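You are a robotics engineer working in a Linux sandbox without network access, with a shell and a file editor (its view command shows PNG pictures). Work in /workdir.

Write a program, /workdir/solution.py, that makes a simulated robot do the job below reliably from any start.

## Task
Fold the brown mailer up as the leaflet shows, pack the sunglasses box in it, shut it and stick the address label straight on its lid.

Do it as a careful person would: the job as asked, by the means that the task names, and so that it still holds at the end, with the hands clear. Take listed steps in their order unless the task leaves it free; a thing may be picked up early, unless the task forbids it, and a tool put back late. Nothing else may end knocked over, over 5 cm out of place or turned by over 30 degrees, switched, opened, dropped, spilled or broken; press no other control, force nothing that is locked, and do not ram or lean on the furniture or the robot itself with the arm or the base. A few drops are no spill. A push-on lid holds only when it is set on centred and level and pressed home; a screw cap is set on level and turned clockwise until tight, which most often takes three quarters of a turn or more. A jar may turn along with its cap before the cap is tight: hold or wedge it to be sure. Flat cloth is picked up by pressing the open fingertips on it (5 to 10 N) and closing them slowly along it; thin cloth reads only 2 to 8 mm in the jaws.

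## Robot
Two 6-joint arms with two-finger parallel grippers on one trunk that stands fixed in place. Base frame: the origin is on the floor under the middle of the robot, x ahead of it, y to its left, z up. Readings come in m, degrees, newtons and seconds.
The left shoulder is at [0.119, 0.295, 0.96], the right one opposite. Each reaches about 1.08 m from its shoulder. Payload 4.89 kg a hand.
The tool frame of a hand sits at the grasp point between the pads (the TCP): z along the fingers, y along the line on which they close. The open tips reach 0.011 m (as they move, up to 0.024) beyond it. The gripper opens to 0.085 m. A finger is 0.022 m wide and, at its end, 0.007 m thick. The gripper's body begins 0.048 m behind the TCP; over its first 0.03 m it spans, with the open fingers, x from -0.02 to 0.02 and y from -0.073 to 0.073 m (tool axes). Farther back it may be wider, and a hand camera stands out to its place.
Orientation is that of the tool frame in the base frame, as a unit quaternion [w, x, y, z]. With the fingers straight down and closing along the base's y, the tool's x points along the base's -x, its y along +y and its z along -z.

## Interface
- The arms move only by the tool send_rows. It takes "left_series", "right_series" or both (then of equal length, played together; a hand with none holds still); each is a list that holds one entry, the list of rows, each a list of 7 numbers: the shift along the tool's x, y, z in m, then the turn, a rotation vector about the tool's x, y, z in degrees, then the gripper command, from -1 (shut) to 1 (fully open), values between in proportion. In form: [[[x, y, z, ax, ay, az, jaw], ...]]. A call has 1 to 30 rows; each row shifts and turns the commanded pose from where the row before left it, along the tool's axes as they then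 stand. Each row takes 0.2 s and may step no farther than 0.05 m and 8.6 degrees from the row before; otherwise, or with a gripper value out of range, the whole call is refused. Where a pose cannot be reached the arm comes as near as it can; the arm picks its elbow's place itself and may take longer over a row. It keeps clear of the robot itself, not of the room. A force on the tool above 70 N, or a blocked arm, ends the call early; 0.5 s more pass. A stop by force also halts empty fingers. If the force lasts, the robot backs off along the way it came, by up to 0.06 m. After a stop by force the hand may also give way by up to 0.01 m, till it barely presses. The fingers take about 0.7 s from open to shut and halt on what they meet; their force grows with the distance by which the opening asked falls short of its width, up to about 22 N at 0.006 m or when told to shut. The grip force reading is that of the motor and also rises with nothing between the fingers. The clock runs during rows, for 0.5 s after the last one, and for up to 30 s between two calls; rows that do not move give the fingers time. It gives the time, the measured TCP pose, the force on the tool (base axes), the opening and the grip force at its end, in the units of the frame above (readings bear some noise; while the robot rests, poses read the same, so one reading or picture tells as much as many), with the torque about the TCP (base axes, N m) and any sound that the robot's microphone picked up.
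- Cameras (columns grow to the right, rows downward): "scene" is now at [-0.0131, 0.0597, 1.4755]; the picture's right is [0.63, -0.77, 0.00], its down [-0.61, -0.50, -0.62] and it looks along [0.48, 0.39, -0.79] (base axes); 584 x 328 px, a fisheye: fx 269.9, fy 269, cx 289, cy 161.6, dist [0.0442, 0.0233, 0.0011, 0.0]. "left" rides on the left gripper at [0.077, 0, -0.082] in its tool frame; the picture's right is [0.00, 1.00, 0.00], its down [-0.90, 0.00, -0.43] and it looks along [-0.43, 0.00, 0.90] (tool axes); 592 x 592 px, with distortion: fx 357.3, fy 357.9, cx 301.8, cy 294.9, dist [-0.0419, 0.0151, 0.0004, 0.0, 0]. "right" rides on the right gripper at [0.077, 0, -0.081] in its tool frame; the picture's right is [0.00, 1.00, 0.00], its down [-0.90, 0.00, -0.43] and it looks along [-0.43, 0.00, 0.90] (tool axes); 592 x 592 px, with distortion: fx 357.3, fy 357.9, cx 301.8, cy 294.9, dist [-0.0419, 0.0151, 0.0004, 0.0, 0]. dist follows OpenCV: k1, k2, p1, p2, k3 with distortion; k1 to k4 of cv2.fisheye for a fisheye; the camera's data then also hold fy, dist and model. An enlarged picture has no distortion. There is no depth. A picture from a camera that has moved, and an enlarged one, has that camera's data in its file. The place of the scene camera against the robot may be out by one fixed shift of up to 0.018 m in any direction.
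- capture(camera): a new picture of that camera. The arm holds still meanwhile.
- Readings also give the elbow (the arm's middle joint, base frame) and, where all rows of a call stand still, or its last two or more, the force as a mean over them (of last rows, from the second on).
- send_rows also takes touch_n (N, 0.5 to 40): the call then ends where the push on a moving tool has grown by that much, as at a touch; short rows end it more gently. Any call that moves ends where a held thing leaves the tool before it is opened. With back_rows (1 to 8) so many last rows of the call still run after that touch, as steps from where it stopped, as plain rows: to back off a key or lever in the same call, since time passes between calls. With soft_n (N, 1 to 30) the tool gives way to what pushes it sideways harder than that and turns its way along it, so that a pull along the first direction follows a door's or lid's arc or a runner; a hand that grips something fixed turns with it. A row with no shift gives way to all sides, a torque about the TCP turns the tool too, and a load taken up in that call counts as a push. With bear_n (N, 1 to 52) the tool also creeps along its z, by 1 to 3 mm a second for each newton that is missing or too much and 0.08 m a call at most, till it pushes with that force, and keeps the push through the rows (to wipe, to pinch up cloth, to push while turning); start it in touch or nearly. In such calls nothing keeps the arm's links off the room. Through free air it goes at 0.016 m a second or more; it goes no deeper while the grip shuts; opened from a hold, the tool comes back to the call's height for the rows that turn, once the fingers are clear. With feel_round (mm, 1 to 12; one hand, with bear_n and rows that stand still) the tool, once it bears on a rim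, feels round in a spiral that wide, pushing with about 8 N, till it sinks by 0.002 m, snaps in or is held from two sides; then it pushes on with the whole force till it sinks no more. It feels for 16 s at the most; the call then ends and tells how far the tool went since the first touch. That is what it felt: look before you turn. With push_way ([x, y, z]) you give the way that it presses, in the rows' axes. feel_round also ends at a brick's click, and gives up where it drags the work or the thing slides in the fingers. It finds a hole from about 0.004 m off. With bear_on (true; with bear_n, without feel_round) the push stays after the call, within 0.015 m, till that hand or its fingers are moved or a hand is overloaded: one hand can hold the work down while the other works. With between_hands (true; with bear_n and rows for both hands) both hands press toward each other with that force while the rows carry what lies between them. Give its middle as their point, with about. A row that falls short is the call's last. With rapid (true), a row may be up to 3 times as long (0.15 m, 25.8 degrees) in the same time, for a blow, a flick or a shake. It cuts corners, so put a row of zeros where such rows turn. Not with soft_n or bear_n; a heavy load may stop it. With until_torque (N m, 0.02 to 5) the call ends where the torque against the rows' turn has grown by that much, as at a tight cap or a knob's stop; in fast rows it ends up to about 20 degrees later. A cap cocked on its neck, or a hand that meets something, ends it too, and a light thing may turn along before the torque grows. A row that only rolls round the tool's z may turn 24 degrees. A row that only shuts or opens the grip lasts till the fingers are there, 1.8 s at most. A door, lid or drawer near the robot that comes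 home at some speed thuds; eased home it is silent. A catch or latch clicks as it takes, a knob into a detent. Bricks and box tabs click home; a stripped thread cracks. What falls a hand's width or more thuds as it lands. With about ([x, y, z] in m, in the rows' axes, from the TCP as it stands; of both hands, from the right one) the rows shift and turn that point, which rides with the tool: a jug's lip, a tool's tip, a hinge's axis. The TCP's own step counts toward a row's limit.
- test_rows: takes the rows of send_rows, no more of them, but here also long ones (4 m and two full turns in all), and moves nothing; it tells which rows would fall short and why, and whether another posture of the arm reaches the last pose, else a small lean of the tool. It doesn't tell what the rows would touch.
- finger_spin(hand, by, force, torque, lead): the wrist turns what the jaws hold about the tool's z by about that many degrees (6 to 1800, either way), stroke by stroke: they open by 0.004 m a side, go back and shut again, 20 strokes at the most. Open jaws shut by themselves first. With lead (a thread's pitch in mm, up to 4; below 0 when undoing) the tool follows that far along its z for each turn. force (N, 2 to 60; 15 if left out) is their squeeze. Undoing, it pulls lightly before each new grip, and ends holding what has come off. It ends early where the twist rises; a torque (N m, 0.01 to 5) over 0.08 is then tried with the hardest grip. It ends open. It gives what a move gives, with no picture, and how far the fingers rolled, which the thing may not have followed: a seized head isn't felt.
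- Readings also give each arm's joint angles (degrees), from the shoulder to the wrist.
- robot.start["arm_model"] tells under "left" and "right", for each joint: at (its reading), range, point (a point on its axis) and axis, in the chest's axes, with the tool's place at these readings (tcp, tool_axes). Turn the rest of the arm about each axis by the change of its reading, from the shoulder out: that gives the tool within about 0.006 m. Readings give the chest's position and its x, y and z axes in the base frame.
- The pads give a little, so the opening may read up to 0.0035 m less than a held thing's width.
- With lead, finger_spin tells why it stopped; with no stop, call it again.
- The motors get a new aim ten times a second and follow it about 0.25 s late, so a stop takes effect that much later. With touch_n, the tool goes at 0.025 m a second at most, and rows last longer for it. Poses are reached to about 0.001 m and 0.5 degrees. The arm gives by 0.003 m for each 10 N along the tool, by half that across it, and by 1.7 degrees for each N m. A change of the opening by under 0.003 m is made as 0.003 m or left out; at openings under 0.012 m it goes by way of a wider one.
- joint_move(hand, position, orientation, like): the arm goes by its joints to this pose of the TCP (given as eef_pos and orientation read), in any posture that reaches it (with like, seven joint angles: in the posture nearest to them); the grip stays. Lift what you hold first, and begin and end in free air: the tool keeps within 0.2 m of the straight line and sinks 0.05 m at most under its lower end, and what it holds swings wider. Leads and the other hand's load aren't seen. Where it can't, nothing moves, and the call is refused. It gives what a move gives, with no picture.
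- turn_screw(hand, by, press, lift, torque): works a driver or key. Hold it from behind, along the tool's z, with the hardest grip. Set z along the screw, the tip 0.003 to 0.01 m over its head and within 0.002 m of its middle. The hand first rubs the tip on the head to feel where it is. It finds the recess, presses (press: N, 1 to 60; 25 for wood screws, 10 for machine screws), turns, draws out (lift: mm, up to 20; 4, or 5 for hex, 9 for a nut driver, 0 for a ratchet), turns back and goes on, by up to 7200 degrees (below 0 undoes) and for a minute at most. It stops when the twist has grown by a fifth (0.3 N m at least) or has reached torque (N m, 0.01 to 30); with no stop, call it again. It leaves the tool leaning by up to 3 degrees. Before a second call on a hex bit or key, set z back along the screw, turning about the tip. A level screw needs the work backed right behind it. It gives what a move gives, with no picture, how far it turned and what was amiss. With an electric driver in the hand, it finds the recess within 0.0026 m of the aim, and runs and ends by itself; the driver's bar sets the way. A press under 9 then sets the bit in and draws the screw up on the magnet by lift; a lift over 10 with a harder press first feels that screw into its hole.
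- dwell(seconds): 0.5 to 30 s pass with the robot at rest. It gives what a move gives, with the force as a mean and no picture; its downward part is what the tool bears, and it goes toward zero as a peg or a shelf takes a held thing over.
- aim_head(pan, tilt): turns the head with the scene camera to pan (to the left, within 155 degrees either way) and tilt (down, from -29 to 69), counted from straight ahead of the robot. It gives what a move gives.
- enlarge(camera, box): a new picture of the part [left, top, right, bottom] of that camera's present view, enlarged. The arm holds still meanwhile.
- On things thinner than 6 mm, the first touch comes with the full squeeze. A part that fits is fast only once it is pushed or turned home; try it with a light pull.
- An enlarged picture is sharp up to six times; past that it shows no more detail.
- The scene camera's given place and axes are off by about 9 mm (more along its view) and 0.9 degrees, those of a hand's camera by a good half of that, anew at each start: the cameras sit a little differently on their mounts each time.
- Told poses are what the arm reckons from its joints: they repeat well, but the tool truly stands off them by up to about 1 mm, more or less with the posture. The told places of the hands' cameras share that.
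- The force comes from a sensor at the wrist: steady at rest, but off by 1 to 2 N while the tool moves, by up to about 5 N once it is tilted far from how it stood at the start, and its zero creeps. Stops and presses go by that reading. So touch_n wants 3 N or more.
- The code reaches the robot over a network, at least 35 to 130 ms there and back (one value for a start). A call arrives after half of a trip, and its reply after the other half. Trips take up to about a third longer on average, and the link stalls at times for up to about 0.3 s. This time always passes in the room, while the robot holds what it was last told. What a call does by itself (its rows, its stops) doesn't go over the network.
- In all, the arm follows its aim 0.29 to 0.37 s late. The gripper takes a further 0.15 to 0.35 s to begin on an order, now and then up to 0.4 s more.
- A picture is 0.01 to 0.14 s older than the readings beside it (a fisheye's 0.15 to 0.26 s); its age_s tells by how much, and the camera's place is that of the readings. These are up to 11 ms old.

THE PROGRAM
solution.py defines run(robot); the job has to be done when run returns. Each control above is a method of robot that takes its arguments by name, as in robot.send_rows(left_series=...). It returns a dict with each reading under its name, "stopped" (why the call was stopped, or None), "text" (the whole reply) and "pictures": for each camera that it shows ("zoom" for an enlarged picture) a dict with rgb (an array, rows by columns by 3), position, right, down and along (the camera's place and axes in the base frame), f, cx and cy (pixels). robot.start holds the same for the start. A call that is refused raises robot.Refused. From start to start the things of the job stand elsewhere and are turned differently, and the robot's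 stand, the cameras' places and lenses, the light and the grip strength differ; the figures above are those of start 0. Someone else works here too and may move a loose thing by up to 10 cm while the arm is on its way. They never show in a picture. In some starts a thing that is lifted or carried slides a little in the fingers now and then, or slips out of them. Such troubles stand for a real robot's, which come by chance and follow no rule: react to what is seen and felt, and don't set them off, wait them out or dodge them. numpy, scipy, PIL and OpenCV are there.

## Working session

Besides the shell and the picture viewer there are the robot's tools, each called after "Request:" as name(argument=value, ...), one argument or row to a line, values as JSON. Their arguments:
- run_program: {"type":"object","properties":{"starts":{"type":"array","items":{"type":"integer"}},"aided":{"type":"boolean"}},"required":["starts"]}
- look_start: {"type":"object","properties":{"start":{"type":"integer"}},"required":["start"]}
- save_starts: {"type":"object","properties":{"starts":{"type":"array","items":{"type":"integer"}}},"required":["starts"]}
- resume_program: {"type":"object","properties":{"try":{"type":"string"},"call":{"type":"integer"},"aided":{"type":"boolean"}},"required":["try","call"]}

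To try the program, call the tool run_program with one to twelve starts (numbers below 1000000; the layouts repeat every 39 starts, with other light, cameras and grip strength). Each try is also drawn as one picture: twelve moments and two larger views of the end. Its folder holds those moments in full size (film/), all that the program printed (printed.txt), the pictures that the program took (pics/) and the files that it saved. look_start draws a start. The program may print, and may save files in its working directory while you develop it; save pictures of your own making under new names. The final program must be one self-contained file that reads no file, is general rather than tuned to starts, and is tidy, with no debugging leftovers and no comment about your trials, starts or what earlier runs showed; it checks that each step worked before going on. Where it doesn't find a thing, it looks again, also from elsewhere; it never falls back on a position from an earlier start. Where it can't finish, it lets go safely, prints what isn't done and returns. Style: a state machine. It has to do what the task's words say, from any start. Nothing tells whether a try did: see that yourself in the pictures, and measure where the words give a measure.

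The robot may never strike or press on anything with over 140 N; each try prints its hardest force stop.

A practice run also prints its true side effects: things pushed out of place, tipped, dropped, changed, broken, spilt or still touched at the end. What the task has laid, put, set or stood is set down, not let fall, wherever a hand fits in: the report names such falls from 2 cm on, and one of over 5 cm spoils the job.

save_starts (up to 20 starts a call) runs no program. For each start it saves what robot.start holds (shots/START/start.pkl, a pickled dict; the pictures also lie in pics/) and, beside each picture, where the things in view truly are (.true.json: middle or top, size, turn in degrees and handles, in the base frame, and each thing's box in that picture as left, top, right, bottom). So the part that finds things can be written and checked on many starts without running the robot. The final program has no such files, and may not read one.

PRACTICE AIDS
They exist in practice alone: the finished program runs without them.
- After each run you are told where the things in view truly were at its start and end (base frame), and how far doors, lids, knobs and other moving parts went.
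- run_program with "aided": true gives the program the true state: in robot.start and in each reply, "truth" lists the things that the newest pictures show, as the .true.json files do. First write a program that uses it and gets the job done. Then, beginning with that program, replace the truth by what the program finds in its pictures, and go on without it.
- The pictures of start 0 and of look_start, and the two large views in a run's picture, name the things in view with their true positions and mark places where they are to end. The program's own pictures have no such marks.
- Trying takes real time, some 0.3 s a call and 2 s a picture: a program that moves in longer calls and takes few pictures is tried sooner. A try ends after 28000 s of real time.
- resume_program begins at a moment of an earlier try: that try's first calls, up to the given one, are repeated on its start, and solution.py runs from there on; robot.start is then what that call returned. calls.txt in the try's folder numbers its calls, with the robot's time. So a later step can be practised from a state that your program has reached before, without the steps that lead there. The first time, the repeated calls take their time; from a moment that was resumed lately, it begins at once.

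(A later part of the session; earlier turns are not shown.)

```bash
cd /workdir && ls -la . src dev && wc -l src/*.py dev/*.py
```

```text
.:
total 112
drwxr-xr-x  9 agent agent  4096 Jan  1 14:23 .
drwxr-xr-x 22 root  root   4096 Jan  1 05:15 ..
drwxr-xr-x  2 agent agent  4096 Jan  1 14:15 __pycache__
drwxr-xr-x  2 agent agent  4096 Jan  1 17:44 dev
drwxr-xr-x  2 agent agent  4096 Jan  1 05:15 pics
drwxr-xr-x 50 agent agent  4096 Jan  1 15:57 runs
drwxr-xr-x 41 agent agent  4096 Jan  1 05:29 shots
-rw-r--r--  1 agent agent 60722 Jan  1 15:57 solution.py
drwxr-xr-x  2 agent agent  4096 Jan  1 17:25 src
drwxr-xr-x  3 agent agent  4096 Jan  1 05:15 start0

dev:
total 156
drwxr-xr-x 2 agent agent  4096 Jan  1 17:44 .
drwxr-xr-x 9 agent agent  4096 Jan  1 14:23 ..
-rw-r--r-- 1 agent agent  1181 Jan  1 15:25 build.py
-rw-r--r-- 1 agent agent  1313 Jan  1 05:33 cam.py
-rw-r--r-- 1 agent agent  3024 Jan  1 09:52 card.py
-rw-r--r-- 1 agent agent  1115 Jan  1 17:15 data.py
-rw-r--r-- 1 agent agent  7978 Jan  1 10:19 dry.py
-rw-r--r-- 1 agent agent  7256 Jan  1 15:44 dry2.py
-rw-r--r-- 1 agent agent   174 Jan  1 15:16 ed.py
-rw-r--r-- 1 agent agent  3833 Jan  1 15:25 fake_eyes.py
-rwxr-xr-x 1 agent agent   252 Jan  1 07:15 go.sh
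-rw-r--r-- 1 agent agent  6447 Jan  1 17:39 hook.py
-rw-r--r-- 1 agent agent  1743 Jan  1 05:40 kin.py
-rw-r--r-- 1 agent agent   888 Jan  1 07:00 lay.py
-rw-r--r-- 1 agent agent  1395 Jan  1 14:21 layouts.py
-rwxr-xr-x 1 agent agent   233 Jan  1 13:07 lg.sh
-rwxr-xr-x 1 agent agent   201 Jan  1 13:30 lg2.sh
-rw-r--r-- 1 agent agent  3823 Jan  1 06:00 lib0.py
-rw-r--r-- 1 agent agent  6325 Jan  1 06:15 lib1.py
-rw-r--r-- 1 agent agent  7646 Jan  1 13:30 lib2.py
-rw-r--r-- 1 agent agent   755 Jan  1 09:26 mont.py
-rw-r--r-- 1 agent agent   713 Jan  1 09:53 opt.py
-rw-r--r-- 1 agent agent  2353 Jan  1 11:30 pinopt.py
-rw-r--r-- 1 agent agent  1204 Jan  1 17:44 replay.py
-rw-r--r-- 1 agent agent  1092 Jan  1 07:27 search.py
-rw-r--r-- 1 agent agent 19568 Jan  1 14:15 steps.py
-rw-r--r-- 1 agent agent  2305 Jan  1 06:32 tb.pkl
-rw-r--r-- 1 agent agent   262 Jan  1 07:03 tbl.py
-rw-r--r-- 1 agent agent  1564 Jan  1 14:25 tbl2.py
-rw-r--r-- 1 agent agent  3336 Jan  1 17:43 vis.py

src:
total 96
drwxr-xr-x 2 agent agent  4096 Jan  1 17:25 .
drwxr-xr-x 9 agent agent  4096 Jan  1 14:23 ..
-rw-r--r-- 1 agent agent  6593 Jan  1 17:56 a_geometry.py
-rw-r--r-- 1 agent agent 11155 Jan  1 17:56 b_hand.py
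-rw-r--r-- 1 agent agent 23290 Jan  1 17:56 c_vision.py
-rw-r--r-- 1 agent agent 44854 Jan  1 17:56 d_job.py
   184 src/a_geometry.py
   236 src/b_hand.py
   447 src/c_vision.py
   929 src/d_job.py
    15 dev/build.py
    27 dev/cam.py
    46 dev/card.py
    15 dev/data.py
   101 dev/dry.py
    97 dev/dry2.py
     5 dev/ed.py
    53 dev/fake_eyes.py
   110 dev/hook.py
    34 dev/kin.py
    18 dev/lay.py
    22 dev/layouts.py
    70 dev/lib0.py
   106 dev/lib1.py
   123 dev/lib2.py
    10 dev/mont.py
    10 dev/opt.py
    39 dev/pinopt.py
    15 dev/replay.py
    17 dev/search.py
   276 dev/steps.py
     1 dev/tbl.py
     2 dev/tbl2.py
    50 dev/vis.py
  3058 total
```

```bash
cd /workdir && cat src/a_geometry.py src/b_hand.py
```

```text
"""Fold the mailer, pack the sunglasses box in it, shut it and stick the label on its lid.

Lengths are in mm and angles in degrees.  Places are given in frames that lie on the table top.
In the mailer's frame u runs to its right, v toward its lid and z up, from the middle of its floor.
"""
import re
from collections import Counter, namedtuple

import cv2
import numpy as np
from scipy.linalg import block_diag
from scipy.ndimage import distance_transform_edt, map_coordinates
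from scipy.spatial.transform import Rotation

TABLE_HEIGHT = 740.0
U, V, UP = np.eye(3)
SIDES = (-1, 1)


class Trouble(Exception):
    """A step did not go as it should."""


class Lost(Trouble):
    """A thing does not show in the pictures."""


# ---------------------------------------------------------------- geometry

def sind(angle):
    return np.sin(np.radians(angle))


def cosd(angle):
    return np.cos(np.radians(angle))


def wrap(angle, period=360):
    return (angle + period / 2) % period - period / 2


def heading(angle):
    return np.array([cosd(angle), sind(angle), 0.0])


def bearing(vector):
    return np.degrees(np.arctan2(vector[1], vector[0]))


def length(vector):
    return float(np.linalg.norm(vector))


def turned(vector):
    """The rotation matrix of a rotation vector."""
    return Rotation.from_rotvec(vector, degrees=True).as_matrix()


def arc(*angles, step=8):
    """Angles that run from each of the given ones to the next."""
    return np.concatenate([np.linspace(a, b, int(abs(b - a) / step) + 2) for a, b in zip(angles, angles[1:])])


def at_height(point, z):
    return np.array([point[0], point[1], z])


class Frame:
    """A place and a turn on the table top."""

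    def __init__(self, centre, yaw):
        self.centre = at_height(centre, TABLE_HEIGHT)
        self.yaw = float(yaw)
        self.axes = turned(UP * yaw)

    def out(self, points):
        return self.centre + np.asarray(points, float) @ self.axes.T

    def into(self, points):
        return (np.asarray(points, float) - self.centre) @ self.axes

    def moved(self, x=0.0, y=0.0, turn=0.0):
        return Frame(self.out((x, y, 0)), self.yaw + turn)

    def swung(self, pivot, turn):
        return self.moved(*(pivot - turned(UP * turn) @ pivot)[:2], turn)

    def offset(self, other):
        """How far the other frame lies off, and by how much it is turned."""
        return length(other.centre - self.centre), abs(wrap(other.yaw - self.yaw))


def attitude(camera, lean=0.0, toward=0.0):
    """A tool that points down, its camera toward one bearing and its wrist leaning toward another."""
    return np.array([camera, lean * cosd(toward), lean * sind(toward)])


def sided(side, camera, lean, toward):
    """An attitude as given for the mailer's left side, mirrored for its right."""
    return attitude(camera, lean, toward) if side < 0 else attitude(180 - camera, lean, 180 - toward)


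def tool_axes(pose):
    return turned([-pose[2], pose[1], 0]) @ turned(UP * pose[0]) @ np.diag([1.0, -1.0, -1.0])


def attitude_of(axes, camera_near):
    wrist = -axes[:, 2]
    level = length(wrist[:2])
    lean = np.degrees(np.arctan2(level, wrist[2])) * wrist[:2] / max(level, 1e-9)
    camera = bearing(turned([lean[1], -lean[0], 0]) @ axes[:, 0])
    return np.array([camera_near + wrap(camera - camera_near), *lean])


def wristward(pose):
    return -tool_axes(pose)[:, 2]


# ---------------------------------------------------------------- the things

def both_ways(outline, flip):
    """An outline together with its mirror image."""
    return list(outline) + [(u * flip[0], v * flip[1]) for u, v in outline[::-1]]


def mailer_panels():
    """For each panel: the one it hangs on, a point and the axis of its crease, and its flat outline."""
    across, along = (-1, 1), (1, -1)
    panels = {
        'floor': (None, None, None, both_ways([(98.7, -59.6), (98.7, 59.6)], across)),
        'front': ('floor', -59.6 * V, -U, both_ways([(94.5, -122), (94.5, -59.6)], across)),
        'back': ('floor', 59.6 * V, U, both_ways([(94.5, 59.6), (94.5, 122)], across)),
        'lid': ('back', 122 * V, U, both_ways([(86.3, 122), (86.3, 236.2)], across)),
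        'tuck': ('lid', 236.2 * V, U, both_ways([(82.4, 236.2), (82.4, 275), (76.4, 288.3), (62.4, 294.1)], across)),
    }
    ear = [(94.5, 63.3), (150, 63.3), (150, 104.8), (123, 119.2), (94.5, 119.2)]
    wing = [(86.3, 124.8), (90, 124.8), (112.4, 135.2), (127.6, 152), (140.7, 175), (140.7, 212.8), (86.3, 230.6)]
    for side in SIDES:
        for name, parent, crease, outline in (
                ('front ear', 'front', 94.5, [(u, -v) for u, v in ear]),
                ('back ear', 'back', 94.5, ear),
                ('outer', 'floor', 98.7, both_ways([(98.7, 61), (162.6, 61)], along)),
                ('top', ('outer', side), 162.6, both_ways([(162.6, 56.4), (169.6, 56.4)], along)),
                ('inner', ('top', side), 169.6, both_ways([(169.6, 55.4), (230.1, 54)], along)),
                ('wing', 'lid', 86.3, wing)):
            panels[name, side] = (parent, side * crease * U, -side * V, [(side * u, v) for u, v in outline])
    return panels


PANELS = mailer_panels()
CREASES = list(PANELS)[1:]
CARD = 3.0
WALL_TOP = 66.0
BOX_SIZE = np.array([155.0, 54.0, 36.0])
LABEL_SIZE = 100.0
LABEL_CREASE = np.array([0.0, -LABEL_SIZE / 6, 75.0])


def mailer_plates(folds):
    """The under and upper face of each panel, eight corners each, with the creases at these angles."""
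    placed, plates = {}, []
    for name, (parent, point, axis, outline) in PANELS.items():
        axes, shift = placed.get(parent, (np.eye(3), np.zeros(3)))
        if folds.get(name):
            crease, fold = point + UP * CARD / 3, turned(axis * folds[name])
            axes, shift = axes @ fold, shift + axes @ (crease - fold @ crease)
        placed[name] = axes, shift
        corners = outline + outline[-1:] * (8 - len(outline))
        plates.append(np.array([[(u, v, z) for u, v in corners] for z in (0, CARD)]) @ axes.T + shift)
    return np.array(plates)


def block(low, high):
    """A block between two corners, in the form of the mailer's plates."""
    corners = [(low[0], low[1]), (high[0], low[1]), (high[0], high[1]), (low[0], high[1])]
    return np.array([[[(x, y, z) for x, y in corners] for z in (low[2], high[2])]], float)


BOX = block(BOX_SIZE * (-0.5, -0.5, 0), BOX_SIZE * (0.5, 0.5, 1))
LABEL = block((-LABEL_SIZE / 2, -LABEL_SIZE / 2, -0.2), (LABEL_SIZE / 2, LABEL_SIZE / 2, 0.2))
FEEDER = block((-57, -20, 0), (57, 86, 74))
TABLE = block((-2000, 0, -29), (0, 2000, 0))
BLANK = mailer_plates({})


# ---------------------------------------------------------------- the robot

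FULL_GAP = 85.0
ROWS_A_CALL = 30
ROWS_A_SECOND = 5


def tip_reach(gap):
    """How far the fingertips stand out beyond the TCP at this opening."""
    return np.sqrt(57.2 ** 2 - (gap / 2 - 5.5) ** 2) - 32.6


class Rig:
    """The robot, its last readings, the sounds it heard and the frame in which places are given."""

    def __init__(self, robot):
        self.robot = robot
        self.readings = robot.start
        self.sounds = []
        self.frame = Frame((600, 0), -90)
        self.hands = [Hand(self, 'left', -1), Hand(self, 'right', 1)]

    def send(self, **arguments):
        self.readings = self.robot.send_rows(**arguments)
        for line in re.findall(r'heard: (.*)', self.readings['text']):
            self.sounds += re.findall(r'\w+', line)
        return self.readings


class Hand:
    """One arm.  A waypoint is (place, attitude, opening); what is left out stays as it was.

    The place is that of the fingertips' middle or, after lead_with, that of one finger's tip.
    """

    def __init__(self, rig, name, side):
        self.rig, self.name, self.side = rig, name, side
        start = rig.readings
        self.shoulder = (np.array(start['arm_model'][name]['point'][0]) + start['chest position']) * 1000
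        self.gap = min(FULL_GAP, self.width)
        self.finger = 0
        self.carrying = False
        self.position = np.zeros(3)
        self.pose = attitude(self.easy_bearing())
        self.resync()

    # -- readings

    @property
    def width(self):
        return self.rig.readings[self.name + '_gripper_width'] * 1000

    @property
    def force(self):
        return np.array(self.rig.readings[self.name + '_ft_force']) @ self.rig.frame.axes

    @property
    def tip(self):
        position, axes = self.measured()
        return self.rig.frame.into(position + axes @ self.tip_offset(self.gap))

    def measured(self):
        w, x, y, z = self.rig.readings[self.name + '_orientation']
        return np.array(self.rig.readings[self.name + '_eef_pos']) * 1000, Rotation.from_quat([x, y, z, w]).as_matrix()

    def resync(self, samples=1):
        """Draw the reckoned pose toward the measured one; rows are steps from the reckoned pose."""
        position, axes = self.measured()
        self.position = self.position + (position - self.position) / samples
        self.pose = self.pose + (attitude_of(axes, self.pose[0]) - self.pose) / samples
        self.samples = samples - 1

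    # -- poses

    def tip_offset(self, gap):
        return np.array([0, self.finger * gap / 2, tip_reach(gap)])

    def lead_with(self, pose=None, way=None):
        """Let places mean the tip of the finger that lies this way; with no arguments, the middle again."""
        self.finger = 0 if pose is None else np.sign(tool_axes(pose)[:, 1] @ way)

    def easy_bearing(self):
        """The camera's bearing in the base frame with the wrist in the middle of its range."""
        return 180 + bearing(self.rig.frame.centre - self.shoulder) - 12 * self.side

    def easiest(self, *bearings):
        return min(bearings, key=lambda camera: abs(wrap(camera + self.rig.frame.yaw - self.easy_bearing())))

    def in_base(self, pose, before):
        """An attitude in the base frame, reached from the one before without winding the wrist up."""
        frame = self.rig.frame
        camera = pose[0] + frame.yaw
        near = before[0] if abs(wrap(camera - before[0])) < 25 else self.easy_bearing()
        return np.array([near + wrap(camera - near), *(frame.axes[:2, :2] @ pose[1:])])

    def links(self, position, axes):
        """The arm as rods (end, end, radius) with its TCP at this pose, and the play left in reach and roll."""
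        wrist = position - 242 * axes[:, 2]
        span = wrist - self.shoulder
        swing = bearing(span) - self.side * np.degrees(np.arcsin(min(1, 133 / length(span[:2]))))
        outward, inward = heading(swing), self.side * heading(swing + 90)
        stub = np.cross(inward, axes[:, 2])
        knee = wrist + 100 * self.side * stub / max(length(stub), 1e-6)
        ahead, above = (knee - self.shoulder) @ outward, (knee - self.shoulder)[2]
        stretch = np.hypot(ahead, above)
        opening = np.arccos(np.clip((425 ** 2 + stretch ** 2 - 392 ** 2) / (850 * stretch), -1, 1))
        rise = np.arctan2(above, ahead) + opening
        elbow = self.shoulder + 425 * (outward * np.cos(rise) + UP * np.sin(rise))
        forearm = knee - 127 * inward
        rods = [(self.shoulder + 138 * inward, elbow + 138 * inward, 60), (elbow + 150 * inward, elbow, 60),
                (elbow, forearm, 42), (forearm - 20 * inward, knee, 42), (knee, wrist, 42),
                (wrist - 20 * axes[:, 2], position - 60 * axes[:, 2], 42)]
        roll = np.degrees(np.arccos(np.clip((knee - wrist) @ axes[:, 0] / 100, -1, 1)))
        return rods, min(817 - stretch, 2 * (172 - roll))

    def shape(self, own_camera):
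        """Rods that cover the arm, the hand and its fingers as they stand; its own camera sees only the fingers."""
        position, axes = self.measured()
        rods = [(one, other, radius + 14) for one, other, radius in self.links(position, axes)[0]]
        rods = [] if own_camera else rods + [(position - 100 * axes[:, 2], position + axes @ (85, 0, -100), 30)]
        for side in SIDES:
            base, knuckle, tip = (position + axes @ (0, side * y, z) for y, z in (
                (50, -65), (self.width / 2 + 16, -20), (self.width / 2 + 4, tip_reach(self.width) - 7)))
            rods += [(base, knuckle, 22), (knuckle, tip, 14)]
        return rods

    # -- moving

    def plan(self, waypoints, step, turn, grip):
        """One (tip in the base frame, attitude in the base frame, opening) for each row."""
        last = self.position + tool_axes(self.pose) @ self.tip_offset(self.gap), self.pose, self.gap
        aims = []
        for aim in waypoints:
            aim = [old if new is None else new for new, old in zip(aim, last)]
            shift, swing, squeeze = (new - old for new, old in zip(aim, last))
            rows = max(length(shift) / step, (abs(swing[0]) + length(swing[1:])) / turn, abs(squeeze) / grip, 1)
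            for part in np.linspace(0, 1, int(np.ceil(rows)) + 1)[1:]:
                aims.append((last[0] + shift * part, last[1] + swing * part, last[2] + squeeze * part))
            last = aim
        return aims

    def play(self, aims, **options):
        """Send one call's rows; tell why it ended early, if it did."""
        rows = []
        for tip, pose, gap in aims:
            before, axes = tool_axes(self.pose), tool_axes(pose)
            position = tip - axes @ self.tip_offset(gap)
            swing = Rotation.from_matrix(before.T @ axes).as_rotvec(degrees=True)
            row = [*((position - self.position) @ before / 1000), *swing, np.clip(2 * gap / FULL_GAP - 1, -1, 1)]
            rows.append([float(number) for number in row])
            self.position, self.pose, self.gap = position, pose, gap
        reply = self.rig.send(**{self.name + '_series': [rows]}, **options)
        why = reply['stopped'] or ('out of reach' if 'out of reach' in reply['text'] else None)
        if why or 'bear_n' in options:
            self.resync()
        return why

    def follow(self, waypoints, step=35, turn=8, grip=FULL_GAP, wait=0.0, **options):
        """Go through the waypoints and then wait; tell why the arm stopped, if it did."""
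        aims, last = [], self.pose
        for place, pose, gap in ((*waypoint, None, None)[:3] for waypoint in waypoints):
            last = last if pose is None else self.in_base(pose, last)
            aims.append((None if place is None else self.rig.frame.out(place), last, gap))
        aims = self.plan(aims, step, turn, grip)
        aims += aims[-1:] * round(wait * ROWS_A_SECOND)
        while aims:
            why = self.play(aims[:ROWS_A_CALL], **options)
            if why and 'held thing' in why and not self.carrying:
                row = re.search(r'row (\d+)', why)
                aims = self.plan(aims[int(row.group(1)) - 1 if row else 0:], step, turn, grip)
            elif why:
                return why
            else:
                aims = aims[ROWS_A_CALL:]
        return None

    def move(self, *waypoints, **options):
        why = self.follow(waypoints, **options)
        if why:
            raise Trouble(f'the {self.name} arm stopped: {why}')

    def fly(self, *waypoints, **options):
        """Move and end in free air, where the readings can correct the reckoned pose."""
        self.move(*waypoints, wait=0.2, **options)
        self.resync(min(self.samples + 2, 4))

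    def grip(self, gap, wait=0.0):
        """Open or shut the fingers while the hand stays where it is."""
        self.gap = gap
        self.move((None,), wait=wait)

    def feel(self, *waypoints, force=5):
        """Go slowly through the waypoints; tell whether the hand met something on the way."""
        why = self.follow(waypoints, step=4, touch_n=force)
        if why and 'changed by' not in why:
            raise Trouble(f'the {self.name} arm stopped: {why}')
        return bool(why)

    def press(self, force, *waypoints, **options):
        """Push straight down with this force, standing still or along the waypoints."""
        down = [float(part) for part in -self.measured()[1][2]]
        if not waypoints:
            waypoints, options = [(None,)], dict(options, wait=1.4)
        self.move(*waypoints, bear_n=force, push_way=down, **options)

    def land(self, place, pose, height=65, force=5):
        """Come in along the tool with shut fingers, feeling the way from this height on, and touch down on a place."""
        self.lead_with()
        back = wristward(pose)
        self.fly((place + back * height / back[2], pose, 0))
        touched = self.feel((place + back * 10 + UP * 6,), (place - UP * 8,), force=force)
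        if not touched or abs(self.tip[2] - place[2] - 3) > 8:
            raise Trouble(f'the {self.name} hand did not land where it should')

    def pin(self, place, pose, height=65, force=30):
        """Land on a place and keep pressing on it while the other hand works."""
        self.land(place, pose, height)
        self.press(force, bear_on=True)

    def withdraw(self, height=150):
        """Lift off and back away along the tool."""
        back = -self.measured()[1][:, 2] @ self.rig.frame.axes
        clear = self.tip + UP * 12
        self.fly((clear,), (clear + back * max(0, height - clear[2]) / max(back[2], 0.5),))

    def above(self, height):
        """The waypoint straight over the fingertips at this height, or where they are if that is higher."""
        return (at_height(self.tip, max(self.tip[2], height)),)

    def sighting(self, target, distance, pose):
        """The waypoint from which the hand's camera sees the target clear of the fingers."""
        self.lead_with()
        camera = np.array([77, 0, -82]) + distance * np.array([-sind(12), 0, cosd(12)])
        return target + tool_axes(pose) @ (self.tip_offset(FULL_GAP) - camera), pose, FULL_GAP
```

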